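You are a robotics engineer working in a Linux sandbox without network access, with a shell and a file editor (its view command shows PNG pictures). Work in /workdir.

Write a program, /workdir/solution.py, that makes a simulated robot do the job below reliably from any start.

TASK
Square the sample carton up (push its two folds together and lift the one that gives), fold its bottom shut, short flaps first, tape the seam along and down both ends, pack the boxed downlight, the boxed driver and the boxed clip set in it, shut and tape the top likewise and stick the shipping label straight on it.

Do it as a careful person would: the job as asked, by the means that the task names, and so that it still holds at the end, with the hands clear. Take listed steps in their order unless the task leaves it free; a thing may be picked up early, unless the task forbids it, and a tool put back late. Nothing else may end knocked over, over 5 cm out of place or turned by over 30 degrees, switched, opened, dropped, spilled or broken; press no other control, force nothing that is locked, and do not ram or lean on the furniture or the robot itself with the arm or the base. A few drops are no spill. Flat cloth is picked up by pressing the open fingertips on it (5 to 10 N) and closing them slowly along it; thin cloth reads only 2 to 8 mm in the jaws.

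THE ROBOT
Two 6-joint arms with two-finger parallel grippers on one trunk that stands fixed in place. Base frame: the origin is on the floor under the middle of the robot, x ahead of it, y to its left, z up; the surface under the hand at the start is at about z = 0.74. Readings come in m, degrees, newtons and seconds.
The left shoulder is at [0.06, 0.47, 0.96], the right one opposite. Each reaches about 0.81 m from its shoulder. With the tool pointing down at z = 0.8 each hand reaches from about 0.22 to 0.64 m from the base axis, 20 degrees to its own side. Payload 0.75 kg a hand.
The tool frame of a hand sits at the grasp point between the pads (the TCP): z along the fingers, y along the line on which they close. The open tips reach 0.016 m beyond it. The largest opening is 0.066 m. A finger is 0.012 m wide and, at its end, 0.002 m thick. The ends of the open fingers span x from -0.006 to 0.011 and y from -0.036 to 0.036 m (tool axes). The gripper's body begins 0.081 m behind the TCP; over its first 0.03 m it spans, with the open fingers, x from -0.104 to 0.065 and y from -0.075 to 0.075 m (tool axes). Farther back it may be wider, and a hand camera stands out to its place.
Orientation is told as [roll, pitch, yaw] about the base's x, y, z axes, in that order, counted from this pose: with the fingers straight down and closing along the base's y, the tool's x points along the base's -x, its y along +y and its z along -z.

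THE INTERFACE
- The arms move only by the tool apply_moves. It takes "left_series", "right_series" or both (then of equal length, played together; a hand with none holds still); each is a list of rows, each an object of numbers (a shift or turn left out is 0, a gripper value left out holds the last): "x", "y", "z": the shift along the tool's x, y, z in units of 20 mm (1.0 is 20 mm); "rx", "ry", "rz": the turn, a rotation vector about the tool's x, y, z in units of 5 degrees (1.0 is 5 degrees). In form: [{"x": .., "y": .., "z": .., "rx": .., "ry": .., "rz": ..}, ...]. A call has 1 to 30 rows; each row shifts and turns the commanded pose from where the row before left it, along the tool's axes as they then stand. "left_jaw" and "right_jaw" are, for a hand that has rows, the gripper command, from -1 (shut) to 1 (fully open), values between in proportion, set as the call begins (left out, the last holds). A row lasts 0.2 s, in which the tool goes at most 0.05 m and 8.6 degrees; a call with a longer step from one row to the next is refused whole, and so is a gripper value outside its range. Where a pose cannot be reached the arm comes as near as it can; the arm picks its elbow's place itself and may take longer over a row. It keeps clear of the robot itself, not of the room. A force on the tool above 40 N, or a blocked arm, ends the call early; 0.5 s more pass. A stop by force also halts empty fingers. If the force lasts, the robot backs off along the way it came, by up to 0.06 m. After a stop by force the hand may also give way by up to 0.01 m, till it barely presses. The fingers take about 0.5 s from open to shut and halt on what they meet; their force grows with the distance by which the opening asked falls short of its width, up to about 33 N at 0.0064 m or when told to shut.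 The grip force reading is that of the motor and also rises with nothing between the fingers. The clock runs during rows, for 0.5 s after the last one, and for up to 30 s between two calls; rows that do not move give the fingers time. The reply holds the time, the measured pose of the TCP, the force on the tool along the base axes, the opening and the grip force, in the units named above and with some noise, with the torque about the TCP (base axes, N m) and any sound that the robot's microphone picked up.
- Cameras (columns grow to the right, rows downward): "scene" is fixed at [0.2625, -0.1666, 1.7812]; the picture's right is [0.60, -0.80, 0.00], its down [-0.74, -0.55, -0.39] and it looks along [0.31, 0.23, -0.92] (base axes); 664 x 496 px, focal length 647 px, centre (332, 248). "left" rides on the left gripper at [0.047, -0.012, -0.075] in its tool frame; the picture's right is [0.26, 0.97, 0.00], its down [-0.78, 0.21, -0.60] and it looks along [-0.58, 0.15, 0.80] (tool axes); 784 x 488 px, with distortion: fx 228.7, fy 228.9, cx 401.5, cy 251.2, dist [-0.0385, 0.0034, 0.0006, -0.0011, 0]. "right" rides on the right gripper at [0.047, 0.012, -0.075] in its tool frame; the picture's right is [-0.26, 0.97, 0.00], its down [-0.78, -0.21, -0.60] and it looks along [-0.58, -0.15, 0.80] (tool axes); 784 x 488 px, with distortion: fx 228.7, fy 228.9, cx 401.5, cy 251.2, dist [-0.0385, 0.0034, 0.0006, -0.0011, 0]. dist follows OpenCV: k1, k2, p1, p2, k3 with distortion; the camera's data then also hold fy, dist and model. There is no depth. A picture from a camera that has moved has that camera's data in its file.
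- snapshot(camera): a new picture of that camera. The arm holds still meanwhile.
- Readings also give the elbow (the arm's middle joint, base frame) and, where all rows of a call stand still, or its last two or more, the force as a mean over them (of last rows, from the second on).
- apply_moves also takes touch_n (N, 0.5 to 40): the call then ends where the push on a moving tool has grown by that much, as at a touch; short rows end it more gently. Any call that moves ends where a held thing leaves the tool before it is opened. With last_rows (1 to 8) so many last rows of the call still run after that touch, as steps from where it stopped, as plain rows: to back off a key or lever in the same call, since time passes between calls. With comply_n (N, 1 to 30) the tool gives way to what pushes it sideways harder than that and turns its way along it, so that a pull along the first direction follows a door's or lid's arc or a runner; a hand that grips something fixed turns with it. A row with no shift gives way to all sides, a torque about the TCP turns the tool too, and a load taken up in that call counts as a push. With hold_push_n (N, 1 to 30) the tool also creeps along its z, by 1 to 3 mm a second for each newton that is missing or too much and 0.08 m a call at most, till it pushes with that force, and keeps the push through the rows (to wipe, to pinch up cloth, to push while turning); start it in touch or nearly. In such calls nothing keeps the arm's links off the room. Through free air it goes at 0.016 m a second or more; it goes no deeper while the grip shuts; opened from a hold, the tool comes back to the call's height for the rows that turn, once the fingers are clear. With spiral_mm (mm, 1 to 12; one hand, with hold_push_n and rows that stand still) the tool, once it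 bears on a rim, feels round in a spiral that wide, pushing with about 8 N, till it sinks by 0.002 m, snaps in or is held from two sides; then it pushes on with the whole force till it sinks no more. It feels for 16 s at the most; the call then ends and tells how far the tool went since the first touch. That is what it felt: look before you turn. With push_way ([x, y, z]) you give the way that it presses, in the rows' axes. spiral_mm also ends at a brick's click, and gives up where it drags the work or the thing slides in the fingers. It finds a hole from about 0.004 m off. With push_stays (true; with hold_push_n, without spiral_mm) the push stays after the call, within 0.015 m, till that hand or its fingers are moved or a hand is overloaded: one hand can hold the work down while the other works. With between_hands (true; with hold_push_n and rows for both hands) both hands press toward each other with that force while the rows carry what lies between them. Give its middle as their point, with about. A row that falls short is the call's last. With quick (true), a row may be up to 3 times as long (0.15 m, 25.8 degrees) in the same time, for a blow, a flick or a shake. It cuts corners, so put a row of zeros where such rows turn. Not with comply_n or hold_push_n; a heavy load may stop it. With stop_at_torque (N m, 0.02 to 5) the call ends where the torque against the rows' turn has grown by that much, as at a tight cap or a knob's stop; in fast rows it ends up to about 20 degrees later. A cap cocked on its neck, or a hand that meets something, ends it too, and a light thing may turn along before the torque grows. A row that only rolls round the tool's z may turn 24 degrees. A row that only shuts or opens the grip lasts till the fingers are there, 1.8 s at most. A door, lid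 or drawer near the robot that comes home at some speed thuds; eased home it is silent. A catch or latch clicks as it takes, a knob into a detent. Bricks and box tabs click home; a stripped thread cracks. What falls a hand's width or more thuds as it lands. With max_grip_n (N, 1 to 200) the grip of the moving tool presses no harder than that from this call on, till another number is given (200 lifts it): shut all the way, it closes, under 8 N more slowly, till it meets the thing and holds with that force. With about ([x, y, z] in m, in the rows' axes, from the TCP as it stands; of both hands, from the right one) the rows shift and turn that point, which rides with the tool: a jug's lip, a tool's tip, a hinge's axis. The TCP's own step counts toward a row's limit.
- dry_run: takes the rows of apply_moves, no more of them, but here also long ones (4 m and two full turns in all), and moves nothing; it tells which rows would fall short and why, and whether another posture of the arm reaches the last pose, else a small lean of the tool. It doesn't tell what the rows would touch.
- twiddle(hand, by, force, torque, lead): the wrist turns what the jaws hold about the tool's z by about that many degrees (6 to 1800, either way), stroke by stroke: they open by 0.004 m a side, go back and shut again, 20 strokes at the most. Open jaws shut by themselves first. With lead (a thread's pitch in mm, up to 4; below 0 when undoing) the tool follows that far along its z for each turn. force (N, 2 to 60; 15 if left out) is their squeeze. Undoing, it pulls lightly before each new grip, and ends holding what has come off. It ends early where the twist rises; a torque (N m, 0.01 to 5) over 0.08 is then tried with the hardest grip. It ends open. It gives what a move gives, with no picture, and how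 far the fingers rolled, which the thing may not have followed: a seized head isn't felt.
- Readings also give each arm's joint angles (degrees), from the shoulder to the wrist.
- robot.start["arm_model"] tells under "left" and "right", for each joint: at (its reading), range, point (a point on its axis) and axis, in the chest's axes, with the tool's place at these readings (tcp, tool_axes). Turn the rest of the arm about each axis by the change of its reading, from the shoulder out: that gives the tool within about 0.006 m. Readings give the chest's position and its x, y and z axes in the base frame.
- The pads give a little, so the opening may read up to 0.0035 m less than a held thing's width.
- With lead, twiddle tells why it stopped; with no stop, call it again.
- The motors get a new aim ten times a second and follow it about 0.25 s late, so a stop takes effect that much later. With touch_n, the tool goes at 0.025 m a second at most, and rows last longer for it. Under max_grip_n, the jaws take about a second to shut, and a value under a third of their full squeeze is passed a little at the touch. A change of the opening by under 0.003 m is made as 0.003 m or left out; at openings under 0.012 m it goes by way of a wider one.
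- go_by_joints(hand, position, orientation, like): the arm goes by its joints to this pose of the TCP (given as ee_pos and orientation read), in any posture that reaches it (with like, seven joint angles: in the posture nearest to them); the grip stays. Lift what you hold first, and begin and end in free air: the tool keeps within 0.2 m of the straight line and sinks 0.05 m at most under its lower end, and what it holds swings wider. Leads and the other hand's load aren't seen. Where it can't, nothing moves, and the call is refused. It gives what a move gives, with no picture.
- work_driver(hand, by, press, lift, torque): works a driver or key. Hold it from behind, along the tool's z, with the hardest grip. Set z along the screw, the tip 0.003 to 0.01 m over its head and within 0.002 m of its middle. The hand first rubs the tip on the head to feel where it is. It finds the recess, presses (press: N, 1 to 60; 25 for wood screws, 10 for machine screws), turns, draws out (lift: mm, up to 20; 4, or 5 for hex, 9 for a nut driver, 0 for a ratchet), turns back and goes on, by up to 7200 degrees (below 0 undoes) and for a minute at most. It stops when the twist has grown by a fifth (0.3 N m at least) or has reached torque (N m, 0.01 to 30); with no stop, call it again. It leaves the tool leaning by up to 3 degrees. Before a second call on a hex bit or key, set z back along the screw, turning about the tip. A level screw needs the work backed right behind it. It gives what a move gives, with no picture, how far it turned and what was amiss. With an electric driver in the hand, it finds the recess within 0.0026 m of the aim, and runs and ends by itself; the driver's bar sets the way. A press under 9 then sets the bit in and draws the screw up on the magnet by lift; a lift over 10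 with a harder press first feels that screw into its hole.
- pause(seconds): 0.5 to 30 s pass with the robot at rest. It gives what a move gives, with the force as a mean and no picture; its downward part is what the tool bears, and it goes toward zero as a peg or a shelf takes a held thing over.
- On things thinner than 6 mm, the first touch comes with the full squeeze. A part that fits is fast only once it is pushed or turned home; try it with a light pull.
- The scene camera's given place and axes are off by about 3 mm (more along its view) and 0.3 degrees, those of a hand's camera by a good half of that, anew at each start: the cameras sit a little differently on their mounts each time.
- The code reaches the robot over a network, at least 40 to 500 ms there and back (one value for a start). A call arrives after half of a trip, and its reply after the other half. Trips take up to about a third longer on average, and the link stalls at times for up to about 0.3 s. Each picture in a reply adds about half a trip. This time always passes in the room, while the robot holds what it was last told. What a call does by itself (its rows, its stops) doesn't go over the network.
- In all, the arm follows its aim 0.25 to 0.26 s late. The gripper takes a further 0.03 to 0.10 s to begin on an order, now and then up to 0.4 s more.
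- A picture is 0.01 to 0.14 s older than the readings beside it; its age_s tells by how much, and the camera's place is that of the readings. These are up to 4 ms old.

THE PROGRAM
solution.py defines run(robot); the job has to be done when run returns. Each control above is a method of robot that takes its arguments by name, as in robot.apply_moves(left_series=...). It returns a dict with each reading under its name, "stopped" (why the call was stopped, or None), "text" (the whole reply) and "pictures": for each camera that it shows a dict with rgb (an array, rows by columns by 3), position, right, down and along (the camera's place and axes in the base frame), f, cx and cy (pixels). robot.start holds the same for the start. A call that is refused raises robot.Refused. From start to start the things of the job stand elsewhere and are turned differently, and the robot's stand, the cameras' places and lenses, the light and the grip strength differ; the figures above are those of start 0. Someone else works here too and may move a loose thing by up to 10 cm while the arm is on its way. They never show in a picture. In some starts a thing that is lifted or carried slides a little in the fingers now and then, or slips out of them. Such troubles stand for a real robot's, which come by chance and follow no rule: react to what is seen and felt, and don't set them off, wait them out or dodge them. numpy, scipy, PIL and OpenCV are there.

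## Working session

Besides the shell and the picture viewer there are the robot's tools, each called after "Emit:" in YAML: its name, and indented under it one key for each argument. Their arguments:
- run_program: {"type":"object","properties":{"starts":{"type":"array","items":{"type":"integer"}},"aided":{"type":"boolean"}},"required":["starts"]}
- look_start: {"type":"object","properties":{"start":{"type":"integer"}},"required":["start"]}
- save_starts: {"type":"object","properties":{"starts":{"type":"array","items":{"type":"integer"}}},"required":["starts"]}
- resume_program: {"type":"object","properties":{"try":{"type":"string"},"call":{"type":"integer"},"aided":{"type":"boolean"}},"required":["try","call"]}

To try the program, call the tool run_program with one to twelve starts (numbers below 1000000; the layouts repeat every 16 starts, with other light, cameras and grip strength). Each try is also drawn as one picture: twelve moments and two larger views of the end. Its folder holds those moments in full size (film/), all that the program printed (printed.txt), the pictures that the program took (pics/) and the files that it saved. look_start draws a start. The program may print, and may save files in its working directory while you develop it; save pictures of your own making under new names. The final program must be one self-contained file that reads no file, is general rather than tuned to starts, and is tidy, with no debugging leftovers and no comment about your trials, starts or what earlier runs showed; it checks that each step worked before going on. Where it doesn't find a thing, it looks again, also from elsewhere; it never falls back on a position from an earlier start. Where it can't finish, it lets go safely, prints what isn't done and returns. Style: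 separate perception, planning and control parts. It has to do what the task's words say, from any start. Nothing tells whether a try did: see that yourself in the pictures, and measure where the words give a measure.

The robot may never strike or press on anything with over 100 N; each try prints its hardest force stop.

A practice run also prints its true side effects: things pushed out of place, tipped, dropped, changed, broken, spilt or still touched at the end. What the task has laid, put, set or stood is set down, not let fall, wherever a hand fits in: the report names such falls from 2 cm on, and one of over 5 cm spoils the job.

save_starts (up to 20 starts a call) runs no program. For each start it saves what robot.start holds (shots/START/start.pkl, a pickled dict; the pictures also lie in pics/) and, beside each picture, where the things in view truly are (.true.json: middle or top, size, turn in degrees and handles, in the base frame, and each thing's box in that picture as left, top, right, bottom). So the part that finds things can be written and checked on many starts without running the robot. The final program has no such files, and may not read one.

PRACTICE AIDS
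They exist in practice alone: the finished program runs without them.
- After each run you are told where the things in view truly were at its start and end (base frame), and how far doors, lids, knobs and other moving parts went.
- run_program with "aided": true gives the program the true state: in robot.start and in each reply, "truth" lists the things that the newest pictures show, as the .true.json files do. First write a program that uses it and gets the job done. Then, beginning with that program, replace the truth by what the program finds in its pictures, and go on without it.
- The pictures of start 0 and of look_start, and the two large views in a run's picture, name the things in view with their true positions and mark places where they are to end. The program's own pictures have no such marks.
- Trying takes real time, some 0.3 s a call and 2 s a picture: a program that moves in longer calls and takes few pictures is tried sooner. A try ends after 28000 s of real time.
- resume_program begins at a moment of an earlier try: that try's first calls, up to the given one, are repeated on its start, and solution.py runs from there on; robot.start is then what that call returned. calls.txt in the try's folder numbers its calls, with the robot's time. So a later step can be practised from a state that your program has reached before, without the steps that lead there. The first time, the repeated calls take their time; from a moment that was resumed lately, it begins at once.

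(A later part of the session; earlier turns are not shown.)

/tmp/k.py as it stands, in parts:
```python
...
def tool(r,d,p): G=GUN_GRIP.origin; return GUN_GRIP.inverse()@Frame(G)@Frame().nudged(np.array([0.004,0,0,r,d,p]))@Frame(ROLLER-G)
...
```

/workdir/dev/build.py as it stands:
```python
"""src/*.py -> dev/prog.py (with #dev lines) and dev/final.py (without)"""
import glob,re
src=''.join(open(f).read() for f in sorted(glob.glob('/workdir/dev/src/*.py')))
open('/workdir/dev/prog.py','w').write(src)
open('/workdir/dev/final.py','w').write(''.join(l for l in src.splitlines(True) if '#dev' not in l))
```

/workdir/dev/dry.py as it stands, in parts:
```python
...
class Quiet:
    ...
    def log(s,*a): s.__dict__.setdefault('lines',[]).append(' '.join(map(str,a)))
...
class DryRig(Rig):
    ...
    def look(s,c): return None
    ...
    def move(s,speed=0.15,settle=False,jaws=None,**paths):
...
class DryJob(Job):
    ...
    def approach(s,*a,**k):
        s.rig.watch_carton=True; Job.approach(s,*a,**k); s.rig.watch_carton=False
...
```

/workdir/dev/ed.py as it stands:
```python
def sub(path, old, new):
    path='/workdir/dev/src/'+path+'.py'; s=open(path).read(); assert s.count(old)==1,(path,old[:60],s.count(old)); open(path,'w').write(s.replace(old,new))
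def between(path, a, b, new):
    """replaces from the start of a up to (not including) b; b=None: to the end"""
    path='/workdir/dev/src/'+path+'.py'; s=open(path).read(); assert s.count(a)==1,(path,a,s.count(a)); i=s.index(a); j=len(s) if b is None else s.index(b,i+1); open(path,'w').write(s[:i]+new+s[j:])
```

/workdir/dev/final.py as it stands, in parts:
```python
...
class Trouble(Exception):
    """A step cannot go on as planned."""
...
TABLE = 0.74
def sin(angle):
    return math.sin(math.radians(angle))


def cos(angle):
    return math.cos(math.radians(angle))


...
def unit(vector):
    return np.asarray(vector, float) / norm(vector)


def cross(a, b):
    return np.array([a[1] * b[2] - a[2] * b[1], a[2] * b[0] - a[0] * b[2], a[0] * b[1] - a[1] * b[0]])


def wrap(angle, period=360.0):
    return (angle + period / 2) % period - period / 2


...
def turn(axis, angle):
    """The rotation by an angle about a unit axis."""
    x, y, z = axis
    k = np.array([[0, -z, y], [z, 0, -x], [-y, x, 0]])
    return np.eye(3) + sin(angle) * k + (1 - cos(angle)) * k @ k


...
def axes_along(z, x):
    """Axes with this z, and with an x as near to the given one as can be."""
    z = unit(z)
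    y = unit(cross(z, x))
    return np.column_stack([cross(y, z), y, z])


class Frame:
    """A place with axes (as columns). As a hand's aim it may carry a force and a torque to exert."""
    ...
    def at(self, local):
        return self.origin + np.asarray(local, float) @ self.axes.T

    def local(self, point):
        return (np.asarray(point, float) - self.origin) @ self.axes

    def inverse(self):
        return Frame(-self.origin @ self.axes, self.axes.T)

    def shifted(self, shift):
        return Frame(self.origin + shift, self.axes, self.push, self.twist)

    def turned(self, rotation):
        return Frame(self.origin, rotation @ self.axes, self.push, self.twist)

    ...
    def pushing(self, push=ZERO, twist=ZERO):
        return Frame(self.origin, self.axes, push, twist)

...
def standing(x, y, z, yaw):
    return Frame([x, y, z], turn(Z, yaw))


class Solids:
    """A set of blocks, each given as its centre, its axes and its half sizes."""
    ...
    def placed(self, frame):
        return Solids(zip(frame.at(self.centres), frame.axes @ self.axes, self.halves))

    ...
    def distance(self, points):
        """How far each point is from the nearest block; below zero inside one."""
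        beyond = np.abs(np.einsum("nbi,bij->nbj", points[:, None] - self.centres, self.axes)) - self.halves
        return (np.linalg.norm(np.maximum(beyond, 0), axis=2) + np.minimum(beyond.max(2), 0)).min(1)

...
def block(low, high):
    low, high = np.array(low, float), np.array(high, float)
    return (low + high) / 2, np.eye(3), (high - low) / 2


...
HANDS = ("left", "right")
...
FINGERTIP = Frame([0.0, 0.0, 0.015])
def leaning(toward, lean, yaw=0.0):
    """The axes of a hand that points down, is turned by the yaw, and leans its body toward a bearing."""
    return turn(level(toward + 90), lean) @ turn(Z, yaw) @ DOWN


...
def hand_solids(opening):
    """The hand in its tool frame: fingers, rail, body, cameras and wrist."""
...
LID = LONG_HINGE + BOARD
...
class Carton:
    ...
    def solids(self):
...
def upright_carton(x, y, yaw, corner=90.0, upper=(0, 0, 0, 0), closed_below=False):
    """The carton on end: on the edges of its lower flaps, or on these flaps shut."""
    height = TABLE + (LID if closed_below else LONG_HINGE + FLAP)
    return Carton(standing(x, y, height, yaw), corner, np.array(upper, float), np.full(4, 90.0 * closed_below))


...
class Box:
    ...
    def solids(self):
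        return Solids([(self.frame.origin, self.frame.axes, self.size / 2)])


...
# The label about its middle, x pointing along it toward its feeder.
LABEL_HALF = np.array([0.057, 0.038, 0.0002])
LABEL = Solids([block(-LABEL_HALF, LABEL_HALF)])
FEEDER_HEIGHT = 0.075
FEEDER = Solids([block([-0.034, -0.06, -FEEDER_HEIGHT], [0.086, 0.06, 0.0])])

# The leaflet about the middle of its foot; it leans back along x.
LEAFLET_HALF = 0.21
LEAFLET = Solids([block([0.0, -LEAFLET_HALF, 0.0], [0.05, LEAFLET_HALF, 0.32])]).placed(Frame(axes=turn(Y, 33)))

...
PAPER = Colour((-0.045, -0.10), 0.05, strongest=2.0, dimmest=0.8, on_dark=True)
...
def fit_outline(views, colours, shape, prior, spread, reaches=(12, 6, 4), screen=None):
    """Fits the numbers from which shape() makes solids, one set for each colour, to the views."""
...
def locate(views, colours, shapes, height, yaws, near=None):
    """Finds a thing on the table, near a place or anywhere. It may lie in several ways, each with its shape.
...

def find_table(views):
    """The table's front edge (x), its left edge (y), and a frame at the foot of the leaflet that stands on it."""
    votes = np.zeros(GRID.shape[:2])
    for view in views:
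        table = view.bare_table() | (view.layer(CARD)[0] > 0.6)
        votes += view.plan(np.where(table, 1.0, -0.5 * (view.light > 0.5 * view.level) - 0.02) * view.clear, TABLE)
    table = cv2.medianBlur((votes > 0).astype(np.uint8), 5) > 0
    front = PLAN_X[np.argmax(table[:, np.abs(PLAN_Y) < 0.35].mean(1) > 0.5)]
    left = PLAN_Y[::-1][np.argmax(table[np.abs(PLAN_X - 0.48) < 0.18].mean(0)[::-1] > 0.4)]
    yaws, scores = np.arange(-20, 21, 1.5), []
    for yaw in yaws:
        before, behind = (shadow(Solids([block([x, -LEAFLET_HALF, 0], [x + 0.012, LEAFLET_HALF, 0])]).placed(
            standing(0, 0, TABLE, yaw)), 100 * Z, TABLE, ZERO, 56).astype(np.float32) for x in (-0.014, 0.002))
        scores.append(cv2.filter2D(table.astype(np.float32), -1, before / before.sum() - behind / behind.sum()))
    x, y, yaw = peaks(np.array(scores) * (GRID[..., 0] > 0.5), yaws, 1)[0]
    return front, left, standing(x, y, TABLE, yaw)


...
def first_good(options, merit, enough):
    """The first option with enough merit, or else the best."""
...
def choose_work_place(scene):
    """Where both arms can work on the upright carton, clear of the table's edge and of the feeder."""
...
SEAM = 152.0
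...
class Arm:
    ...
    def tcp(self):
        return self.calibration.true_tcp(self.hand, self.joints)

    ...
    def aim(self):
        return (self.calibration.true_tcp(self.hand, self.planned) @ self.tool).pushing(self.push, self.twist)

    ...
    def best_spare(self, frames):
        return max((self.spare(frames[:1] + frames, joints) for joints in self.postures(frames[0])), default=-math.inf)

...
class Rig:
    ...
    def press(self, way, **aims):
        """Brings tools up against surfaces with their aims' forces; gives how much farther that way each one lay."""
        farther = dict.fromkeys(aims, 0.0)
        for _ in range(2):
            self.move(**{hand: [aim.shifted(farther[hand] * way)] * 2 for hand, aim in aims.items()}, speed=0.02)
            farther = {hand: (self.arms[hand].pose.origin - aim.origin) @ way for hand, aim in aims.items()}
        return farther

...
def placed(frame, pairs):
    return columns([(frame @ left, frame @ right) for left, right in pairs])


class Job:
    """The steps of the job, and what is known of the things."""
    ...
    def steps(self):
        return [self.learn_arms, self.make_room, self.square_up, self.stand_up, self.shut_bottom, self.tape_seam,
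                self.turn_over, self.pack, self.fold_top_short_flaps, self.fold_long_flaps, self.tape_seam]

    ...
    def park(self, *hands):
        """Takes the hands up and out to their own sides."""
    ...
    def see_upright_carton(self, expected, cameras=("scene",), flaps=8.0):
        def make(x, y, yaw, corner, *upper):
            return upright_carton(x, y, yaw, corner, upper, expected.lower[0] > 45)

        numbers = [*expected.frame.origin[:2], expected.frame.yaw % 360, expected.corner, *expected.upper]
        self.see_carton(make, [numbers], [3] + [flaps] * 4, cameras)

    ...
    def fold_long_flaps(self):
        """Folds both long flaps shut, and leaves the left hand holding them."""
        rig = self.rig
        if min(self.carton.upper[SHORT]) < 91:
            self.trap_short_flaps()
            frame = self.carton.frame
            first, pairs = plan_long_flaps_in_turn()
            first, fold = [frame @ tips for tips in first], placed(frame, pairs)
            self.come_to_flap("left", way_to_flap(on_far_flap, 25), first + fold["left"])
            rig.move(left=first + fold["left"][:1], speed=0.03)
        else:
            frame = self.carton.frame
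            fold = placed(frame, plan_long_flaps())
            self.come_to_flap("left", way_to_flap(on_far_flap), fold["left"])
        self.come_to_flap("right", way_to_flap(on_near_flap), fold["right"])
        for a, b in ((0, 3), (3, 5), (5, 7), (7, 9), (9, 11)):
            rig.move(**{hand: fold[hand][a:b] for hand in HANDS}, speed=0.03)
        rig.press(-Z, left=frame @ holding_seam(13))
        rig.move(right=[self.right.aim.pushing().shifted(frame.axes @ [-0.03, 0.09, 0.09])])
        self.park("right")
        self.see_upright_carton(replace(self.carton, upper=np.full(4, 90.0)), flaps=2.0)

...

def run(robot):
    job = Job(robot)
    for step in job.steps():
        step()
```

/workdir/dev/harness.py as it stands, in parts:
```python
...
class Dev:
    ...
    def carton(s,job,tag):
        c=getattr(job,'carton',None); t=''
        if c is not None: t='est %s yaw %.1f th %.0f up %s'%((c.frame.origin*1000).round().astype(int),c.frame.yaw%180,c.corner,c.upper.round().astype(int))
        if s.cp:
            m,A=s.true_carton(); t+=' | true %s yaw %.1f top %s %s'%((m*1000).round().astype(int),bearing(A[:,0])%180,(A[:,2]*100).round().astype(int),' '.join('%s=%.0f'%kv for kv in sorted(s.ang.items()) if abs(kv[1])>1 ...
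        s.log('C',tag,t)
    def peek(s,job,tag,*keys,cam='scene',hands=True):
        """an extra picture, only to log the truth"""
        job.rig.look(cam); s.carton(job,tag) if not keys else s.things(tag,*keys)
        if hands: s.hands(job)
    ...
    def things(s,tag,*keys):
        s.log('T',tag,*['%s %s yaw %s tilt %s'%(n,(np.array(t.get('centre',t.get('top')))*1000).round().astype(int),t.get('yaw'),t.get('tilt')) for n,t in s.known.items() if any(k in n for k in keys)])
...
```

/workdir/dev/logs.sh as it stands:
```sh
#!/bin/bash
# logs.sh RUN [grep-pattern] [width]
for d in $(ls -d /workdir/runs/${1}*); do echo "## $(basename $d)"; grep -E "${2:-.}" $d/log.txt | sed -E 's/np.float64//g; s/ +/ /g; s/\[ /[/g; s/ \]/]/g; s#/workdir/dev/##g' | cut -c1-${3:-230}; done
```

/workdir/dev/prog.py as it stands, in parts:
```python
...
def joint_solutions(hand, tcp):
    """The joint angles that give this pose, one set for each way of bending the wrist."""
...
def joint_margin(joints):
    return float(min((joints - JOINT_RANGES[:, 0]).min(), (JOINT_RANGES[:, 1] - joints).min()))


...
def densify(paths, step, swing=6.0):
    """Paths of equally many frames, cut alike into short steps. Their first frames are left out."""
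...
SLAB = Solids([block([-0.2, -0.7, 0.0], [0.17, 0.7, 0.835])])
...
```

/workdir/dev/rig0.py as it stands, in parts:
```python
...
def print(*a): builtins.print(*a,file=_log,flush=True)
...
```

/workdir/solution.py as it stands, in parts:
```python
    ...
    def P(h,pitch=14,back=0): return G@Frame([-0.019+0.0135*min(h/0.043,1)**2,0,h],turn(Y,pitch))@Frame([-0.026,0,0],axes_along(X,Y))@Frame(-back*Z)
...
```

```bash
cd /workdir; cat > dev/src/49_plan_label.py <<'E'


# ======================================================================================
# Planning: the label. It is held by the third that overhangs its feeder, which bends up along a hinge.
# ======================================================================================

LABEL_PLACE = Frame([0.008, 0.042, LID], turn(Z, 180))
LAYING_PITCH, LABEL_DROOPS = 17.0, (16.0, 8.0)
LABEL_OPENING = 0.03


def hinge(label, pitch, up=0.0, ahead=0.0):
    """The frame of a label's overhanging third about its hinge, bent up by the pitch."""
    return label @ Frame([ahead - THIRD / 2, 0, up], turn(Y, pitch))


@dataclass
class LabelGrip:
    """The right fingertips round the label's end. The hand may come in from the side, by the skew."""
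    pitch: float
    skew: float

    @property
    def tips(self):
        """The fingertips in the hinge's frame."""
        return Frame([0.001 * sin(self.skew) - 0.025, 0, 0], turn(Z, self.skew) @ axes_along(X, Y))

    def taking(self, label):
        """Down behind the label's end, forward with the lower finger under it, and up till it lies on that finger."""
        there = hinge(label, self.pitch) @ self.tips
        under = there.shifted(-Z * max(0.0, 0.025 * sin(self.pitch) - LABEL_OPENING / 2 * cos(self.pitch) + 0.009))
        behind = under.shifted(-0.032 * unit(there.axes[:, 2] * [1, 1, 0]))
        return [behind.shifted(0.14 * Z), behind, under, there]

    def peeling(self, label):
        return [hinge(label, self.pitch, up, ahead) @ self.tips for up, ahead in ((0.02, -0.015), (0.06, -0.025), (0.13, -0.03))]

    def laying(self, place):
        """The hinge comes down so that the label's far edge stays where it first touches."""
        slopes = LAYING_PITCH + np.cumsum(LABEL_DROOPS)
        drop, short = THIRD * sum(map(sin, slopes)), THIRD * (2 - sum(map(cos, slopes)))
        return [hinge(place, LAYING_PITCH, up, short * min(up / drop, 1) ** 2) for up in (0.1, 0.062, 0.04, 0.025, 0.012, 0.004)]

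    def leaving(self, tips):
        back, across = tips.axes[:, 2], unit(cross(Z, tips.axes[:, 2]))
        return [tips.shifted(up * Z - far * back).turned(turn(across, pitch))
                for far, up, pitch in ((0.012, 0.0, 4), (0.028, 0.006, 12), (0.03, 0.1, 16))]


def plan_label_grip(arm, scene, carton):
    """The plainest grip on the label with which the right hand has room both to take and to lay it."""
    skin = hand_solids(LABEL_OPENING).skin(0.015)
    skin = FINGERTIP.local(skin[skin[:, 2] < -0.03])
    obstacles = scene.obstacles() + Solids([block([0.1, -0.7, 0], [0.9, 0.7, TABLE])]) + carton.solids()

    def merit(grip):
        take, lay = grip.taking(scene.label), [frame @ grip.tips for frame in grip.laying(carton.frame @ LABEL_PLACE)]
        room = min(obstacles.distance(tips.at(skin)).min() for tips in take[1:] + lay[-1:])
        path = take + grip.peeling(scene.label) + lay + grip.leaving(lay[-1])
        return min(room / 0.012, arm.best_spare(path) / 6 if room > 0 else 0.0)

    grips = sorted(itertools.product((16, 22, 28, 34, 40), (0, 15, -15, 30, 45)), key=lambda grip: grip[0] + 0.3 * abs(grip[1]))
    grip = first_good((LabelGrip(*grip) for grip in grips), merit, 1.0)
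    DEV.log("   label grip", grip, merit(grip))  #dev
    return grip


def dabbing(label, x, y=0.0, force=0.0, up=0.0):
    """The shut left fingertips on the laid label, leaning away from the right hand."""
    return label @ Frame([x, y, 0.002 + up], leaning(130, 32), -force * Z)
E
cat > /tmp/e.py <<'E'
from ed import *
sub('20_shapes','''LABEL_HALF = np.array([0.057, 0.038, 0.0002])
LABEL = Solids([block(-LABEL_HALF, LABEL_HALF)])
''','''THIRD, LABEL_HALF = 0.038, np.array([0.057, 0.038, 0.0002])
LABEL = Solids([block(-LABEL_HALF, LABEL_HALF)])
''')
sub('20_shapes','''# The leaflet about''','''

def drooping_label(held, droops):
    """The label as it hangs from its first third, which is given by the frame at its inner end."""
    second = held @ Frame(axes=turn(Y, droops[0]))
    thirds = (held @ Frame(-THIRD * X), second, second @ Frame(THIRD * X, turn(Y, droops[1])))
    return Solids((third.at(X * THIRD / 2), third.axes, LABEL_HALF * [1 / 3, 1, 1]) for third in thirds)


# The leaflet about''')
sub('20_shapes','''[0.086, 0.06, 0.0])])



''','''[0.086, 0.06, 0.0])])


''')
sub('30_perception','''def find_table(views):''','''def fit_held_label(views, held, droops):
    """The frame of the pinched third of the label, from where it should be, or None."""
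    def slid(numbers):
        return held @ Frame([*numbers[:2], 0], turn(Z, numbers[2]))

    fits = [fit_outline(views, [PAPER], lambda v: [drooping_label(slid(v), v[3:])], [0, 0, yaw, *droops],
                        [0.005, 0.005, 6, 3, 3]) for yaw in (0, 12, -12)]
    fit = max(fits, key=lambda fit: fit.merit)
    DEV.log("   held label", fit.numbers * [1e3, 1e3, 1, 1, 1], fit.matched, fit.expected)  #dev
    return slid(fit.numbers) if fit.share > 0.5 and fit.matched >= 15 else None


def find_laid_label(views, near):
    """The frame of the label where it lies flat, near a given frame, or None."""
    height = near.origin[2]
    found = locate(views, [PAPER], [lambda v: [LABEL.placed(standing(*v[:2], height, v[2]))]], height,
                   near.yaw + np.arange(-30, 31, 6), np.r_[near.origin[:2], near.yaw])
    return found and standing(*found[1][:2], height, found[1][2])


def find_table(views):''')
sub('60_job','''self.fold_long_flaps, self.tape_seam]''','''self.fold_long_flaps, self.tape_seam,
                self.stick_label]''')
sub('60_job','''        for a, b in ((0, 3), (3, 5), (5, 7), (7, 9), (9, 11)):
            rig.move(**{hand: fold[hand][a:b] for hand in HANDS}, speed=0.03)
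            DEV.peek(self, "longs")  #dev
''','''        rig.move(**fold, speed=0.03)
        DEV.peek(self, "longs")  #dev
''')
sub('60_job','''

def run(robot):''','''
    def see_label(self, near, cameras=("scene",)):
        label = find_laid_label([self.rig.look(camera) for camera in cameras], near)
        if label is None:
            raise Trouble("the label is not to be seen")
        DEV.things("est %s %.1f" % ((label.origin * 1000).round(), label.yaw), "shipping")  #dev
        return label

    def take_label(self):
        """Peels the label off its feeder, and makes the hinge of its pinched third the tool."""
        rig, arm = self.rig, self.right
        grip = plan_label_grip(arm, self.scene, self.carton)
        place = self.carton.frame @ LABEL_PLACE
        take = grip.taking(self.scene.label)
        self.approach("right", take + grip.peeling(self.scene.label) + [frame @ grip.tips for frame in grip.laying(place)], LABEL_OPENING)
        self.scene.label = self.see_label(self.scene.label, ("scene", "right"))
        take = grip.taking(self.scene.label)
        rig.move(right=take[:2], speed=0.1, settle=True)
        rig.move(right=take[2:], speed=0.04, settle=True)
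        DEV.peek(self, "at label", "shipping")  #dev
        rig.grip("right", 0.0)
        rig.move(right=grip.peeling(self.scene.label), speed=0.04)
        arm.tool = FINGERTIP @ grip.tips.inverse()
        return grip

    def stick_label(self):
        """Lays the label along the carton's top, beside the seam, and presses it on."""
        rig, arm = self.rig, self.right
        self.see_upright_carton(self.carton, flaps=2.0)
        grip, place = self.take_label(), self.carton.frame @ LABEL_PLACE
        lay = grip.laying(place)
        rig.move(right=lay[:2], speed=0.1, settle=True)
        held = fit_held_label([rig.look("scene")], arm.pose, LABEL_DROOPS)
        DEV.things("held, goal %s %.1f" % ((place.origin * 1000).round(), place.yaw), "shipping")  #dev
        if held is None:
            raise Trouble("the label is not in the hand")
        arm.tool = arm.tcp.inverse() @ held
        rig.move(right=lay[1:2], speed=0.04, settle=True)
        rig.move(right=lay[2:], speed=0.02)
        DEV.peek(self, "laid", "shipping")  #dev
        arm.tool = FINGERTIP
        self.approach("left", [dabbing(place, THIRD, up=0.08), dabbing(place, THIRD), dabbing(place, -THIRD)], 0.0)
        rig.move(left=[dabbing(place, THIRD, up=0.012)], settle=True)
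        place = place.shifted(-Z * rig.press(-Z, left=dabbing(place, THIRD, force=8))["left"])
        DEV.peek(self, "dab", "shipping")  #dev
        self.dab(place, [(0.008, 0.0)])
        rig.grip("right", 0.012)
        leave = grip.leaving(arm.aim)
        rig.move(right=leave[:2], speed=0.02)
        DEV.peek(self, "out", "shipping")  #dev
        rig.move(right=leave[2:])
        self.park("right")
        self.dab(place, [(x * THIRD, y) for y in (0.0, 0.024, -0.024) for x in (0, -1.1, 1.1)])
        rig.move(left=[self.left.aim.pushing().shifted(0.07 * Z)])
        self.park("left")
        self.see_upright_carton(self.carton, flaps=2.0)
        label = self.see_label(self.carton.frame @ LABEL_PLACE)
        if abs(wrap(label.yaw - self.carton.frame.yaw, 180)) > 5:
            raise Trouble("the label lies askew")

    def dab(self, label, spots):
        """Presses the left fingertips on one spot of the label after another, and stays on the last."""
        path = [self.left.aim]
        for spot in spots:
            path += [path[-1].pushing().shifted(0.01 * Z), dabbing(label, *spot, up=0.01)] + [dabbing(label, *spot, 8)] * 3
        self.rig.move(left=path[1:], speed=0.04)


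def run(robot):''')
E
./py /tmp/e.py; python3 dev/build.py; cat >> dev/dry_more.py <<'E'
DryJob.see_label=lambda s,near,*a:near
prog.fit_held_label=lambda views,held,droops:held
_lab=Job.stick_label
def stick_label(s):
    s.rig.watch_carton=True; s.approach=lambda *a,**k:Job.approach(s,*a,**k); _lab(s); s.rig.watch_carton=False; del s.approach; s.notes+=[l for l in prog.DEV.lines if 'label grip' in l]
DryJob.stick_label=stick_label
if os.environ.get('LABEL'):
    def only_label(s):
        s.work=choose_work_place(s.scene); s.scene.boxes={}; s.carton=upright_carton(*s.work,SEAM,90,[90]*4,True)
    DryJob.steps=lambda s:[lambda:only_label(s),s.stick_label]
E
LABEL=1 ./py dev/dry.py all
```

```text
0 work [418. -40.]    label grip LabelGrip(pitch=28, skew=0) 0.05998285352649724 76s/2s 
    stick_label: r carton -1 (stick_label:2462), hands -4 (stick_label:2474)
1 work [385. -40.]    label grip LabelGrip(pitch=16, skew=0) 0.05998285352649724 76s/2s 
    stick_label: r carton -1 (stick_label:2462), hands -4 (stick_label:2474), r fixt 6 (stick_label:2472)
2 work [385. -40.]    label grip LabelGrip(pitch=16, skew=0) 0.05998285352649724 74s/1s 
    stick_label: r carton -1 (stick_label:2462), hands -4 (stick_label:2474), r fixt 6 (stick_label:2472)
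3 work [385. -40.]    label grip LabelGrip(pitch=16, skew=0) 0.05998285352649724 74s/1s 
    stick_label: r carton -1 (stick_label:2462), hands -4 (stick_label:2474), r fixt 6 (stick_label:2472)
4 work [385. -40.]    label grip LabelGrip(pitch=16, skew=0) 0.05998285352649724 73s/1s 
    stick_label: r carton -1 (stick_label:2462), hands -4 (stick_label:2474), r fixt 6 (stick_label:2472)
5 work [385. -20.]    label grip LabelGrip(pitch=40, skew=30) -0.02624263968251903 77s/2s 
    stick_label: r sing 2 (stick_label:2455), r carton -2 (stick_label:2462), r fixt 3 (stick_label:2472), hands -1 (stick_label:2474)
6 work [385. -40.]    label grip LabelGrip(pitch=16, skew=0) 0.05998285352649724 75s/2s 
    stick_label: r carton -1 (stick_label:2462), hands -4 (stick_label:2474), r fixt 6 (stick_label:2472)
7 work [385. -40.]    label grip LabelGrip(pitch=16, skew=0) 0.05998285352649724 75s/2s 
    stick_label: r carton -1 (stick_label:2462), hands -4 (stick_label:2474), r fixt 6 (stick_label:2472)
8 work [385. -40.]    label grip LabelGrip(pitch=16, skew=0) 0.05998285352649724 74s/2s 
    stick_label: r carton -1 (stick_label:2462), hands -4 (stick_label:2474), r fixt 6 (stick_label:2472)
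9 work [385. -40.]    label grip LabelGrip(pitch=16, skew=0) 0.05998285352649724 74s/2s 
    stick_label: r carton -1 (stick_label:2462), hands -4 (stick_label:2474), r fixt 6 (stick_label:2472)
10 work [385. -40.]    label grip LabelGrip(pitch=28, skew=0) 0.05998285352649724 74s/2s 
    stick_label: r carton -1 (stick_label:2462), hands -4 (stick_label:2474), r fixt 6 (stick_label:2472)
11 work [385. -40.]    label grip LabelGrip(pitch=16, skew=0) 0.05998285352649724 74s/2s 
    stick_label: r carton -1 (stick_label:2462), hands -4 (stick_label:2474), r fixt 6 (stick_label:2472)
12 work [418. -40.]    label grip LabelGrip(pitch=16, skew=0) 0.05998285352649724 76s/2s 
    stick_label: r carton -1 (stick_label:2462), hands -4 (stick_label:2474)
13 work [385. -40.]    label grip LabelGrip(pitch=16, skew=0) 0.05998285352649724 74s/2s 
    stick_label: r carton -1 (stick_label:2462), hands -4 (stick_label:2474), r fixt 6 (stick_label:2472)
14 work [385. -40.]    label grip LabelGrip(pitch=22, skew=0) 0.05998285352649724 74s/2s 
    stick_label: r carton -1 (stick_label:2462), hands -4 (stick_label:2474), r fixt 6 (stick_label:2472)
15 work [385. -40.]    label grip LabelGrip(pitch=22, skew=0) 0.05998285352649724 74s/2s 
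    stick_label: r carton -1 (stick_label:2462), hands -4 (stick_label:2474), r fixt 6 (stick_label:2472)
```

```bash
cd /workdir; cat > /tmp/e.py <<'E'
from ed import *
sub('49_plan_label','''        return [tips.shifted(up * Z - far * back).turned(turn(across, pitch))
                for far, up, pitch in ((0.012, 0.0, 4), (0.028, 0.006, 12), (0.03, 0.1, 16))]''','''        return [tips.shifted(up * Z - far * back - aside * across).turned(turn(across, pitch))
                for far, up, aside, pitch in ((0.012, 0, 0, 8), (0.024, 0.005, 0, 14), (0.025, 0.08, 0.12, 12))]''')
sub('49_plan_label','skin[skin[:, 2] < -0.03]','skin[skin[:, 2] < -0.07]')
E
./py /tmp/e.py; python3 dev/build.py; LABEL=1 ./py dev/dry.py all | cut -c1-170 | paste - - | sed 's/LabelGrip//; s/stick_label//g; s/label grip//; s/  */ /g'; grep -n "lay\[2:\]\|leave\[\|lay\[:2\]" dev/prog.py
```

```text
0 work [418. -40.] (pitch=16, skew=15) 1.5665021013757603 76s/1s 	 : r carton -2 (:2462), hands 7 (:2472)
1 work [385. -40.] (pitch=16, skew=0) 1.1776454782810102 76s/1s 	 : r carton -1 (:2462), hands 1 (:2472), r fixt 9 (:2472)
2 work [385. -40.] (pitch=16, skew=0) 1.5208158075111406 74s/1s 	 : r carton -1 (:2462), hands 1 (:2472), r fixt 9 (:2472)
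3 work [385. -40.] (pitch=16, skew=0) 1.5208158075111406 74s/1s 	 : r carton -1 (:2462), hands 1 (:2472), r fixt 9 (:2472)
4 work [385. -40.] (pitch=16, skew=15) 1.1548167656316537 76s/1s 	 : r carton -2 (:2462), hands 7 (:2472), r fixt 5 (:2472)
5 work [385. -20.] (pitch=40, skew=30) 0.6063804265890703 77s/2s 	 : r sing 2 (:2455), r carton -2 (:2462), r fixt 1 (:2472), hands 14 (:2472)
6 work [385. -40.] (pitch=16, skew=0) 1.5208158075111406 75s/1s 	 : r carton -1 (:2462), hands 1 (:2472), r fixt 9 (:2472)
7 work [385. -40.] (pitch=16, skew=0) 1.5208158075111406 75s/1s 	 : r carton -1 (:2462), hands 1 (:2472), r fixt 9 (:2472)
8 work [385. -40.] (pitch=16, skew=15) 1.1548167656316537 76s/1s 	 : r carton -2 (:2462), hands 7 (:2472), r fixt 5 (:2472)
9 work [385. -40.] (pitch=16, skew=0) 1.5208158075111406 74s/1s 	 : r carton -1 (:2462), hands 1 (:2472), r fixt 9 (:2472)
10 work [385. -40.] (pitch=16, skew=15) 1.0893141125596397 74s/1s 	 : r carton -2 (:2462), hands 7 (:2472), r fixt 5 (:2472)
11 work [385. -40.] (pitch=16, skew=0) 1.5208158075111406 74s/1s 	 : r carton -1 (:2462), hands 1 (:2472), r fixt 9 (:2472)
12 work [418. -40.] (pitch=16, skew=0) 1.6025497453035602 76s/1s 	 : r carton -1 (:2462), hands 1 (:2472)
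13 work [385. -40.] (pitch=16, skew=15) 1.1548167656316537 80s/1s 	 : r sing 2 (approach:1926), r carton -2 (:2462), hands 7 (:2472), r fixt 5 (:2472)
14 work [385. -40.] (pitch=16, skew=30) 1.2707696583689647 74s/1s 	 : r carton -2 (:2462), r fixt 1 (:2472), hands 14 (:2472)
15 work [385. -40.] (pitch=16, skew=15) 1.1548167656316537 74s/1s 	 : r carton -2 (:2462), hands 7 (:2472), r fixt 5 (:2472)
2455:        rig.move(right=lay[:2], speed=0.1, settle=True)
2462:        rig.move(right=lay[2:], speed=0.02)
2472:        rig.move(right=leave[:2], speed=0.02)
2474:        rig.move(right=leave[2:])
```

```bash
cd /workdir; cat > /tmp/t.py <<'E'
from prog import *
import prog
sk=FINGERTIP.local(hand_solids(0.012).skin(0.012)); body=sk[sk[:,2]<-0.085]
for px,pitch in ((0.008,17),(0.0,20),(0.0,23)):
  prog.LAYING_PITCH=pitch
  C=upright_carton(0.385,-0.04,SEAM,90,[90]*4,True); P=C.frame@Frame([px,0.042,LID],turn(Z,180))
  R=[]
  for skew in (0,15,30):
    g=LabelGrip(16,skew); t=g.laying(P)[-1]@g.tips; path=[t]+densify([[t]+g.leaving(t)],0.01)[0]; R+=[f.at(sk) for f in path]
    print(px,pitch,skew,'slab %.0f carton %.0f'%(1000*min(SLAB.distance(f.at(sk)).min() for f in path),1000*C.solids().distance(t.at(body)).min()))
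  R=np.vstack(R); out=[]
  for toward,lean,yaw in itertools.product((90,105,120),(32,40,48),(-90,-45,0,45,90,135,180,225)):
    f=P@Frame([0.008,0,0.002],leaning(toward,lean,yaw)); tcp=f@FINGERTIP.inverse(); S=hand_solids(0).placed(tcp)
    m=[]
    for x in (0.385,0.418):
      for dx,dy in ((0.042,-0.024),(-0.042,0.024),(0.042,0.024)):
        q=joint_solutions('left',(P@Frame([dx,dy,0.002],leaning(toward,lean,yaw))).shifted([x-0.385,0,0])@FINGERTIP.inverse()); m.append(min(joint_margin(q[0]),q[0][4]-5) if q else -99)
    low=S.skin(0.02); low=low[tcp.local(low)[:,2]<-0.04][:,2].min()-P.origin[2]
    out.append((round(S.distance(R).min()*1000),round(min(m)),round(low*1000),toward,lean,yaw))
  print(sorted([o for o in out if o[1]>6 and o[2]>12],reverse=True)[:8])
E
./py /tmp/t.py
```

```text
0.008 17 0 slab 9 carton 28
0.008 17 15 slab 5 carton 19
0.008 17 30 slab 1 carton 15
[(8, 10, 36, 120, 32, 45), (4, 10, 34, 120, 32, 0), (1, 16, 21, 120, 40, 45), (-1, 16, 22, 120, 40, 0), (-2, 10, 36, 120, 32, -45), (-2, 10, 34, 120, 32, 135), (-4, 16, 24, 120, 40, -90), (-4, 16, 14, 120, 40, 90)]
0.0 20 0 slab 18 carton 22
0.0 20 15 slab 12 carton 14
0.0 20 30 slab 9 carton 11
[(-2, 14, 22, 120, 40, 0), (-2, 14, 21, 120, 40, 45), (-3, 14, 24, 120, 40, -90), (-3, 14, 14, 120, 40, 90), (-9, 14, 27, 120, 40, -45), (-21, 14, 21, 120, 40, 225)]
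0.0 23 0 slab 22 carton 25
0.0 23 15 slab 15 carton 17
0.0 23 30 slab 14 carton 13
[(-2, 14, 22, 120, 40, 0), (-4, 14, 24, 120, 40, -90), (-4, 14, 14, 120, 40, 90), (-6, 14, 21, 120, 40, 45), (-11, 14, 27, 120, 40, -45), (-21, 14, 21, 120, 40, 225)]
```

```bash
cd /workdir; cat > /tmp/e.py <<'E'
from ed import *
sub('49_plan_label','Frame([0.008, 0.042, LID]','Frame([0.001, 0.042, LID]')
sub('49_plan_label','= 17.0, (16.0, 8.0)','= 20.0, (15.0, 8.0)')
sub('49_plan_label','leaning(130, 32)','leaning(125, 34, 35)')
sub('49_plan_label','((0.012, 0, 0, 8), (0.024, 0.005, 0, 14), (0.025, 0.08, 0.12, 12))','((0.012, 0, 0, 5), (0.024, 0.005, 0, 11), (0.025, 0.08, 0.12, 10))')
sub('60_job','self.dab(place, [(0.008, 0.0)])','self.dab(place, [(0.01, 0.0), (0.028, 0.0)])')
E
./py /tmp/e.py; python3 dev/build.py; LABEL=1 ./py dev/dry.py all | cut -c1-170 | paste - - | sed 's/LabelGrip//; s/stick_label//g; s/label grip//; s/  */ /g' | awk 'NR==1||NR==2||NR==5||NR==6||NR==14||NR==15'
cat > solution.py <<'E'
import sys; sys.path.insert(0,'/workdir/dev')
import harness
def run(robot): harness.run(robot)
E
```

```text
0 work [418. -40.] (pitch=16, skew=15) 1.2440047239907863 79s/1s 	 : r carton -1 (:2462), hands 11 (dab:2489), l joint 4 (:2477)
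1 work [385. -40.] (pitch=16, skew=0) 1.5407490166069262 78s/1s 	 : r carton 3 (:2462), hands 9 (dab:2489)
4 work [385. -40.] (pitch=16, skew=15) 1.2440047239907877 78s/1s 	 : r carton -1 (:2462), hands 11 (dab:2489), r fixt 8 (:2472)
5 work [385. -20.] 14s/0s 	 FAIL : the right arm's joints cannot follow at [ 0.51 -0.15 0.97]: [ 35. 14. 108. 119. -2. -7.] [':28', ':2455', 'move:41'] [' 
 : r carton 3 (:2462), hands 9 (dab:2489), l joint 4 (:2477)	13 work [385. -40.] (pitch=16, skew=15) 1.2440047239907877 83s/2s 
 : r sing 2 (approach:1926), r carton -1 (:2462), hands 11 (dab:2489), r fixt 8 (:2472)	14 work [385. -40.] (pitch=28, skew=0) 1.5407490166069262 78s/2s 
```

Emit:
resume_program:
  try: "080_start11"
  call: 763
  aided: true

```text
start 11: the program ran to its end; ended at 1948 s after 241 calls; force stops 0; side effects: none; picture: runs/085_start11/film.png
truly, at the start (base frame, m): sample carton middle [0.378, 0.009, 0.742], turned -102.0 degrees; boxed downlight middle [0.495, 0.324, 0.761], turned -60.0 degrees; sample carton inside top [0.334, 0.018, 0.828], turned -102.0 degrees; boxed driver middle [0.305, 0.422, 0.756], turned 6.0 degrees; boxed clip set middle [0.321, 0.292, 0.755], turned -37.0 degrees; shipping label middle [0.66, -0.255, 0.815], turned -91.0 degrees; sample carton back wall middle [0.343, -0.158, 0.752], turned to 178.0 degrees (shut 90.0, open 0.0); sample carton back bottom flap middle [0.251, -0.138, 0.752], turned to 0.0 degrees (shut 90.0, open 0.0); sample carton left wall middle [0.385, 0.043, 0.749], turned to 2.0 degrees (shut 90.0, open 0.0); sample carton back top flap middle [0.434, -0.177, 0.752], turned to 0.0 degrees (shut 90.0, open 0.0); sample carton front bottom flap middle [0.286, 0.028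, 0.742], turned to 0.0 degrees (shut 90.0, open 0.0); sample carton left bottom flap middle [0.297, 0.062, 0.749], turned to 0.0 degrees (shut 90.0, open 0.0); sample carton front top flap middle [0.469, -0.011, 0.742], turned to 0.0 degrees (shut 90.0, open 0.0); sample carton left top flap middle [0.473, 0.024, 0.749], turned to 0.0 degrees (shut 90.0, open 0.0); leaflet middle [0.727, 0.136, 0.873], turned -86.0 degrees; red tape gun middle [0.428, -0.428, 0.769], turned -16.0 degrees
truly, at the end (base frame, m): sample carton middle [0.368, -0.124, 0.792], turned 153.0 degrees; boxed downlight middle [0.489, 0.334, 0.761], turned -60.0 degrees; shipping label middle [0.386, -0.08, 0.845], turned -117.0 degrees; red tape gun middle [0.413, -0.395, 0.769], turned 15.0 degrees
truly, parts that move: sample carton back wall turns from 90 (shut) to 0 (open) degrees: 178 at the start, 91.8 to 178 on the way, 91.8 at the end; sample carton back bottom flap turns from 90 (shut) to 0 (open) degrees: 0 at the start, 0 to 0 on the way, 0 at the end; sample carton left wall turns from 90 (shut) to 0 (open) degrees: 2 at the start, 2 to 88.2 on the way, 88.2 at the end; sample carton back top flap turns from 90 (shut) to 0 (open) degrees: 0 at the start, 0 to 90.3 on the way, 89.9 at the end; sample carton front bottom flap turns from 90 (shut) to 0 (open) degrees: 0 at the start, 0 to 90 on the way, 90 at the end; sample carton left bottom flap turns from 90 (shut) to 0 (open) degrees: 0 at the start, 0 to 0 on the way, 0 at the end; sample carton front top flap turns from 90 (shut) to 0 (open) degrees: 0 at the start, 0 to 90.3 on the way, 90.1 at the end; sample carton left top flap turns from 90 (shut) to 0 (open) degrees: 0 at the start, 0 to 90.1 on the way, 89.8 at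 the end
```

```bash
cd /workdir; dev/logs.sh 085 . 210
```

```text
## 085_start11
763/1497 RESUMED 2.70
770/1514 C wedged est [394 -38 794] yaw 152.4 th 88 up [90 90 90 90] | true [397 -30 792] yaw 151.7 top [0 0 100] bb=90 bt=90 fb=90 ft=90 lb=90 lt=90 rb=90 rt=90 th=88
770/1514 l [303 107 958] miss [-1 0 -1 0 0 0] F [1 -3 -1] op 40 q [70 -2 121 -51 36 74] | r [401 -24 848] miss [6 12 39 4 -2 0] F [-4 -9 33] op 66 q [51 37 74 4 57 -11] |
776/1524 C trapped est [394 -38 794] yaw 152.4 th 88 up [90 90 90 90] | true [398 -30 792] yaw 151.7 top [0 0 100] bb=90 bt=90 fb=90 ft=90 lb=90 lt=90 rb=90 rt=90 th=88
776/1524 l [328 46 894] miss [0 0 1 0 0 0] F [0 4 0] op 0 q [80 32 94 -65 69 64] | r [401 -24 848] miss [6 12 39 4 -2 0] F [-5 -8 32] op 66 q [51 37 74 4 57 -11] |
780/1532 C out est [394 -38 794] yaw 152.4 th 88 up [90 90 90 90] | true [399 -41 792] yaw 152.3 top [0 0 100] bb=90 bt=90 fb=90 ft=90 lb=90 lt=90 rb=90 rt=90 th=88
780/1532 l [327 45 894] miss [0 -1 1 0 0 0] F [0 4 2] op 0 q [80 32 94 -65 69 64] | r [341 -141 960] miss [1 1 -1 0 0 0] F [3 5 -1] op 30 q [46 2 107 9 52 -19] |
783/1536 C onward est [394 -38 794] yaw 152.4 th 88 up [90 90 90 90] | true [399 -41 792] yaw 152.3 top [0 0 100] bb=90 bt=90 fb=90 ft=90 lb=90 lt=90 rb=90 rt=90 th=88
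783/1536 l [319 28 864] miss [0 0 1 -1 0 0] F [0 5 2] op 0 q [84 53 77 -75 91 48] | r [341 -142 960] miss [1 0 -1 0 0 0] F [3 4 0] op 30 q [46 2 107 9 52 -19] |
794/1594 C seen 122/148 doubt [0.4 0.3 0.1 0.3] est [405 -39 794] yaw 152.7 th 88 up [87 87 0 37] | true [399 -41 792] yaw 152.3 top [0 0 100] bb=90 bt=90 fb=90 ft=90 lb=90 lt=90 rb=90 rt=90 th=88
800/1608 C first est [405 -39 794] yaw 152.7 th 88 up [87 87 0 37] | true [402 -42 794] yaw 152.5 top [1 2 100] bb=90 bt=90 fb=90 ft=90 lb=90 lt=90 rb=90 rt=90 th=88
800/1608 l [374 -5 877] miss [-3 1 -2 1 0 -1] F [-4 4 24] op 62 q [46 29 110 122 36 -75] |
807/1624 C longs est [405 -39 794] yaw 152.7 th 88 up [87 87 0 37] | true [403 -41 792] yaw 153.2 top [0 0 100] bb=90 bt=90 fb=90 ft=90 lb=90 lt=90 rb=90 rt=90 th=88
807/1624 l [364 -26 851] miss [-6 -5 1 0 0 -1] F [-2 1 17] op 66 q [66 34 86 -36 36 58] | r [380 -68 848] miss [-3 -3 -2 0 0 0] F [-2 -6 12] op 0 q [45 22 107 39 25 14] |
814/1634 C seen 64/70 doubt [0.5 0.3 0.2 0.5] est [407 -38 794] yaw 153.5 th 90 up [90 90 90 90] | true [403 -41 792] yaw 153.2 top [0 0 100] bb=90 bt=90 fb=90 ft=90 lb=90 lt=90 rb=90 rt=90 th=88
814/1634 held l [364 -25 851] miss [-6 -4 0 0 0 -1] F [1 -5 10] op 66 q [66 34 86 -36 37 58] |
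815/1635 === MARK before tape_seam
815/1635 lift 7 7 -20 8.165263022368066
820/1643 T est [421. -403. 769.] 7 red tape gun [415 -405 769] yaw 6.0 tilt 0
820/1643 lift 10 7 -20 9.751734584608215
830/1662 in hand [-0.7 0.1 1.3 -6.6 -2.9 -0.8] 131 192
834/1668 in hand [0.1 -0.5 1.3 -6.3 -3. -0.7] 173 246
839/1675 G ready true [-142 8 -40] est [-143 9 -42] aim [-143 9 -42] turn [0. -0.2 0.] F [-6 -5 -7] tw -0.00 op 20.7 box [403 -41 792] 153 q [19 40 86 -51 -49 60]
841/1679 HEARD rip
843/1680 G z -42 pry 9 true [-135 5 -45] est [-106 10 -25] aim [-109 9 -24] turn [-0.2 1.2 11.3] F [-8 -4 -8] tw -0.80 op 23.8 box [403 -41 792] 153 q [20 39 88 -51 -48 69]
844/1683 HEARD rip
846/1684 G z -23 pry 15 true [-135 1 -28] est [-93 8 7] aim [-94 9 8] turn [-0.4 2.2 16.8] F [-4 0 -8] tw -0.85 op 25.9 box [402 -40 792] 153 q [20 37 88 -53 -46 78]
847/1686 HEARD rip
849/1688 G z -3 pry 15 true [-135 2 -8] est [-92 9 28] aim [-94 9 28] turn [-0.3 1.8 17.2] F [-5 0 -9] tw -0.74 op 25.9 box [402 -40 792] 153 q [20 34 87 -56 -45 81]
853/1691 in hand [6.3 -1.2 1.8 -3. 3. 1.1] 151 234
857/1696 in hand [5.1 -1. 1.5 -2.4 3.6 0.2] 109 242
863/1706 G over top true [-109 -1 19] est [-109 0 18] aim [-110 0 19] turn [-0. 0.1 0.5] F [4 5 -4] tw 0.14 op 20.9 box [403 -40 792] 153 q [31 19 100 -52 -36 36]
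864/1708 HEARD rip
867/1710 G on top true [-108 1 9] est [-111 0 8] aim [-109 0 8] turn [0.1 -0.4 -0.4] F [-1 0 8] tw 0.09 op 20.9 box [403 -40 792] 153 q [31 20 101 -50 -38 33]
868/1714 HEARD rip, rip
870/1715 G third true [-45 4 9] est [-47 0 8] aim [-40 0 8] turn [0.2 -0.9 -0.2] F [-3 -3 5] tw -0.13 op 20.9 box [403 -40 792] 153 q [40 15 110 -35 -35 20]
875/1726 C left off est [407 -38 794] yaw 153.5 th 90 up [90 90 90 90] | true [403 -40 792] yaw 153.2 top [0 0 100] bb=90 bt=90 fb=90 ft=90 lb=90 lt=90 rb=90 rt=90 th=88
878/1734 HEARD rip, rip, rip, rip
881/1735 in hand [4.5 -0.5 1.3 -2.3 3.2 -0.1] 100 244
882/1735 G near end true [78 4 9] est [79 1 9] aim [84 1 8] turn [0. -0.2 0.5] F [-2 -5 5] tw -0.09 op 20.9 box [403 -40 792] 153 q [59 10 117 -2 -32 -6]
883/1741 HEARD rip
885/1742 G end true [115 1 9] est [115 -1 10] aim [121 0 8] turn [-0. 0.2 0.4] F [-1 1 9] tw -0.12 op 20.9 box [403 -40 792] 153 q [65 10 117 9 -33 -15]
891/1750 in hand [4.5 1.9 -0.4 0.1 4.1 -0.1] 126 297
897/1760 G ready true [145 4 -13] est [144 -1 -12] aim [143 0 -12] turn [0.1 -0.3 0.2] F [0 -2 -7] tw 0.30 op 20.9 box [403 -41 792] 153 q [90 26 110 40 -50 -79]
901/1765 G z -8 pry 9 true [134 7 -15] est [111 0 14] aim [114 0 15] turn [0.2 -0.9 -10.1] F [3 0 -7] tw 0.79 op 23.2 box [403 -41 792] 153 q [89 26 111 40 -50 -87]
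904/1768 G z -8 pry 12 true [136 9 -16] est [106 0 23] aim [109 0 24] turn [0.3 -1.4 -13.4] F [2 3 -4] tw 0.84 op 24.1 box [403 -41 792] 153 q [89 26 111 40 -50 -90]
907/1771 G z -8 pry 15 true [134 12 -13] est [102 -1 31] aim [103 0 32] turn [0.4 -2.1 -14.8] F [4 1 -4] tw 0.92 op 25.2 box [403 -41 792] 153 q [89 26 111 40 -50 -93]
908/1772 HEARD rip
910/1774 G z -8 pry 18 true [136 10 -9] est [101 -2 42] aim [98 0 41] turn [0.4 -2.1 -16.8] F [2 2 -3] tw 1.09 op 25.9 box [403 -41 792] 153 q [90 26 111 39 -51 -95]
911/1776 HEARD rip
913/1777 G z -27 pry 18 true [135 10 -26] est [101 -2 25] aim [98 0 22] turn [0.4 -2.2 -16.6] F [4 0 -2] tw 0.85 op 25.9 box [403 -41 792] 153 q [90 28 111 38 -54 -93]
914/1779 HEARD rip
916/1781 G z -48 pry 18 true [136 12 -48] est [101 -2 4] aim [98 0 1] turn [0.4 -2.4 -17.] F [2 2 -2] tw 0.76 op 25.9 box [403 -41 792] 153 q [90 31 111 37 -56 -91]
920/1784 in hand [7.9 -1. 2.8 3.2 1.7 -17.7] 138 213
921/1787 HEARD snap
923/1789 G away true [160 5 62] est [164 -1 60] aim [163 0 60] turn [0.2 -1. 2.3] F [2 -4 -7] tw 0.28 op 25.4 box [403 -41 792] 153 q [89 13 124 26 -65 -74]
930/1801 in hand [9.7 -0.9 3.7 2.8 -0.2 -8.6] 176 276
931/1801 G back true [-113 165 71] est [-113 168 69] aim [-112 167 67] turn [-0.1 0.5 0.3] F [0 -1 -6] tw 0.23 op 22.1 box [403 -41 792] 153 q [22 -13 132 -65 -47 16]
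931/1801 lay 10 -20 1.0 8.725033805048184
936/1814 T down red tape gun [417 -393 779] yaw 16.0 tilt 5
936/1814 r [366 -423 752] miss [5 2 3 0 -1 0] F [2 1 0] op 20 q [2 23 124 -166 -39 -23] |
941/1820 T laid red tape gun [413 -395 769] yaw 15.0 tilt 0
944/1828 === MARK before stick_label
945/1828 C seen 105/108 doubt [0.4 0.3 0.2 0.4] est [409 -38 794] yaw 153.3 th 88 up [90 90 90 90] | true [403 -42 792] yaw 153.0 top [0 0 100] bb=90 bt=90 fb=90 ft=90 lb=90 lt=90 rb=90 rt=90 th=88
945/1828 label grip LabelGrip(pitch=16, skew=0) 1.0840964923678325
952/1837 T est [666. -255. 815.] -0.4 shipping label [660 -255 815] yaw -91.0 tilt 0
962/1852 T at label shipping label [660 -255 815] yaw -91.0 tilt 0
962/1852 r [622 -257 820] miss [-1 -3 -1 0 0 0] F [2 1 -2] op 30 q [31 45 102 -136 50 -111] |
970/1868 held label [-0.6 1.7 0.9 13.7 6.8] 33 33
970/1868 T held, goal [389. -76. 848.] -26.7 shipping label [394 -79 894] yaw -117.0 tilt 34
976/1879 T laid shipping label [385 -77 855] yaw -118.0 tilt 7
976/1879 r [371 -66 852] miss [0 1 0 0 0 0] F [-1 -2 1] op 0 q [77 51 73 -64 93 -141] |
985/1892 T dab shipping label [385 -77 854] yaw -118.0 tilt 8
985/1892 l [423 -91 847] miss [0 1 0 0 0 0] F [-3 4 14] op 0 q [52 51 54 22 48 45] | r [351 -57 860] miss [0 1 -1 0 0 0] F [0 -1 2] op 0 q [77 51 73 -64 93 -141] |
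990/1903 T out shipping label [383 -75 847] yaw -118.0 tilt 4
990/1903 l [414 -86 847] miss [0 2 0 0 1 0] F [-2 4 14] op 0 q [53 49 58 23 45 45] | r [331 -47 871] miss [0 0 -3 0 0 0] F [1 3 -3] op 12 q [78 46 73 -55 90 -146] |
1002/1946 C seen 105/108 doubt [0.5 0.3 0.2 0.4] est [410 -43 794] yaw 153.6 th 88 up [90 90 90 90] | true [405 -45 792] yaw 153.3 top [0 0 100] bb=90 bt=90 fb=90 ft=90 lb=90 lt=90 rb=90 rt=90 th=88
1003/1946 T est [390. -78. 848.] -27.2 shipping label [386 -80 845] yaw -117.0 tilt 0
1004/1948 === MARK before end
1004/1948 END real 278 s
```

```bash
cd /workdir; for d in runs/0[678]*; do if grep -q " lay " $d/log.txt 2>/dev/null; then echo "## $d"; grep -E "T est.*gun| lay |T laid red|T down" $d/log.txt | cut -c1-110; grep -B2 " lay " $d/log.txt | grep "in hand" | cut -c1-90; fi; done | sed -E 's/ +/ /g' | tail -40; grep -h "STOPPED\|TEXT" runs/*/log.txt | sed -E 's/^[0-9]+\/[0-9]+ //; s/[0-9.]+/N/g' | sort | uniq -c | sort -rn | head -12 | cut -c1-330
```

```text
## runs/072_start11
242/562 T est [ 434. -427. 769.] -16 red tape gun [ 428 -428 769] yaw -16.0 tilt 0
381/752 lay 7 -20 1.0 9.884689001929615
386/766 T down red tape gun [ 432 -423 773] yaw -12.0 tilt 2
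391/772 T laid red tape gun [ 428 -424 769] yaw -12.0 tilt 0
380/752 in hand [10.9 -1.7 -0. 1.1 4.8 -2.8] 160 281
## runs/073_start11
242/562 T est [ 434. -427. 769.] -16 red tape gun [ 428 -428 769] yaw -16.0 tilt 0
364/733 lay 7 -20 1.0 9.34728724666033
369/746 T down red tape gun [ 431 -417 778] yaw -5.0 tilt 7
374/753 T laid red tape gun [ 424 -414 769] yaw -5.0 tilt 0
363/733 in hand [ 17.1 -2.8 0.3 3.9 9. -10. ] 143 233
## runs/080_start11
645/1322 T est [ 427. -413. 769.] -6 red tape gun [ 422 -415 769] yaw -6.0 tilt 0
751/1471 lay 7 -20 1.0 7.342388182813551
755/1483 T down red tape gun [ 421 -403 774] yaw 6.0 tilt 2
760/1489 T laid red tape gun [ 417 -405 769] yaw 6.0 tilt 0
750/1471 in hand [ 15.4 -2.9 0.2 -0.8 10.6 -10.5] 156 231
## runs/085_start11
820/1643 T est [ 421. -403. 769.] 7 red tape gun [ 415 -405 769] yaw 6.0 tilt 0
931/1801 lay 10 -20 1.0 8.725033805048184
936/1814 T down red tape gun [ 417 -393 779] yaw 16.0 tilt 5
941/1820 T laid red tape gun [ 413 -395 769] yaw 15.0 tilt 0
930/1801 in hand [ 9.7 -0.9 3.7 2.8 -0.2 -8.6] 176 276
     10 STOPPED stopped in row N (right hand): the force on the tool passed its limit at N N (the readings are from after the stop); the commanded pose is now the measured one
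      7 STOPPED stopped in row N (right hand): the force on the tool passed its limit at N N (the reading
      6 TEXT apply_moves stops so far: N, the hardest at N N
      3 STOPPED stopped in row N (left hand): the force on the tool passed its limit at N N (the readings are from after the stop); the commanded pose is now the measured one
      2 STOPPED stopped in row N (right hand): the held thing left the tool; the commanded pose is now the measured one
      2 STOPPED stopped in row N (left hand): the force on the tool changed by as much as was asked; the 
      2 STOPPED stopped in row N (left hand): the arm was blocked (hand on something outside); the commanded pose is now the measured one
      1 TEXT apply_moves stops so far: N
      1 TEXT apply_moves right hand out of reach, approached as far as the arm can: row N (row N: the arm would meet the robot's body; short by N m and N degrees)
      1 STOPPED stopped in row N (right hand): the force on the tool changed by as much as was asked; the 
      1 STOPPED stopped in row N (right hand): the force on the tool changed by as much as was asked; the
      1 STOPPED stopped in row N (right hand): the arm was blocked; the commanded pose is now the measured one
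```

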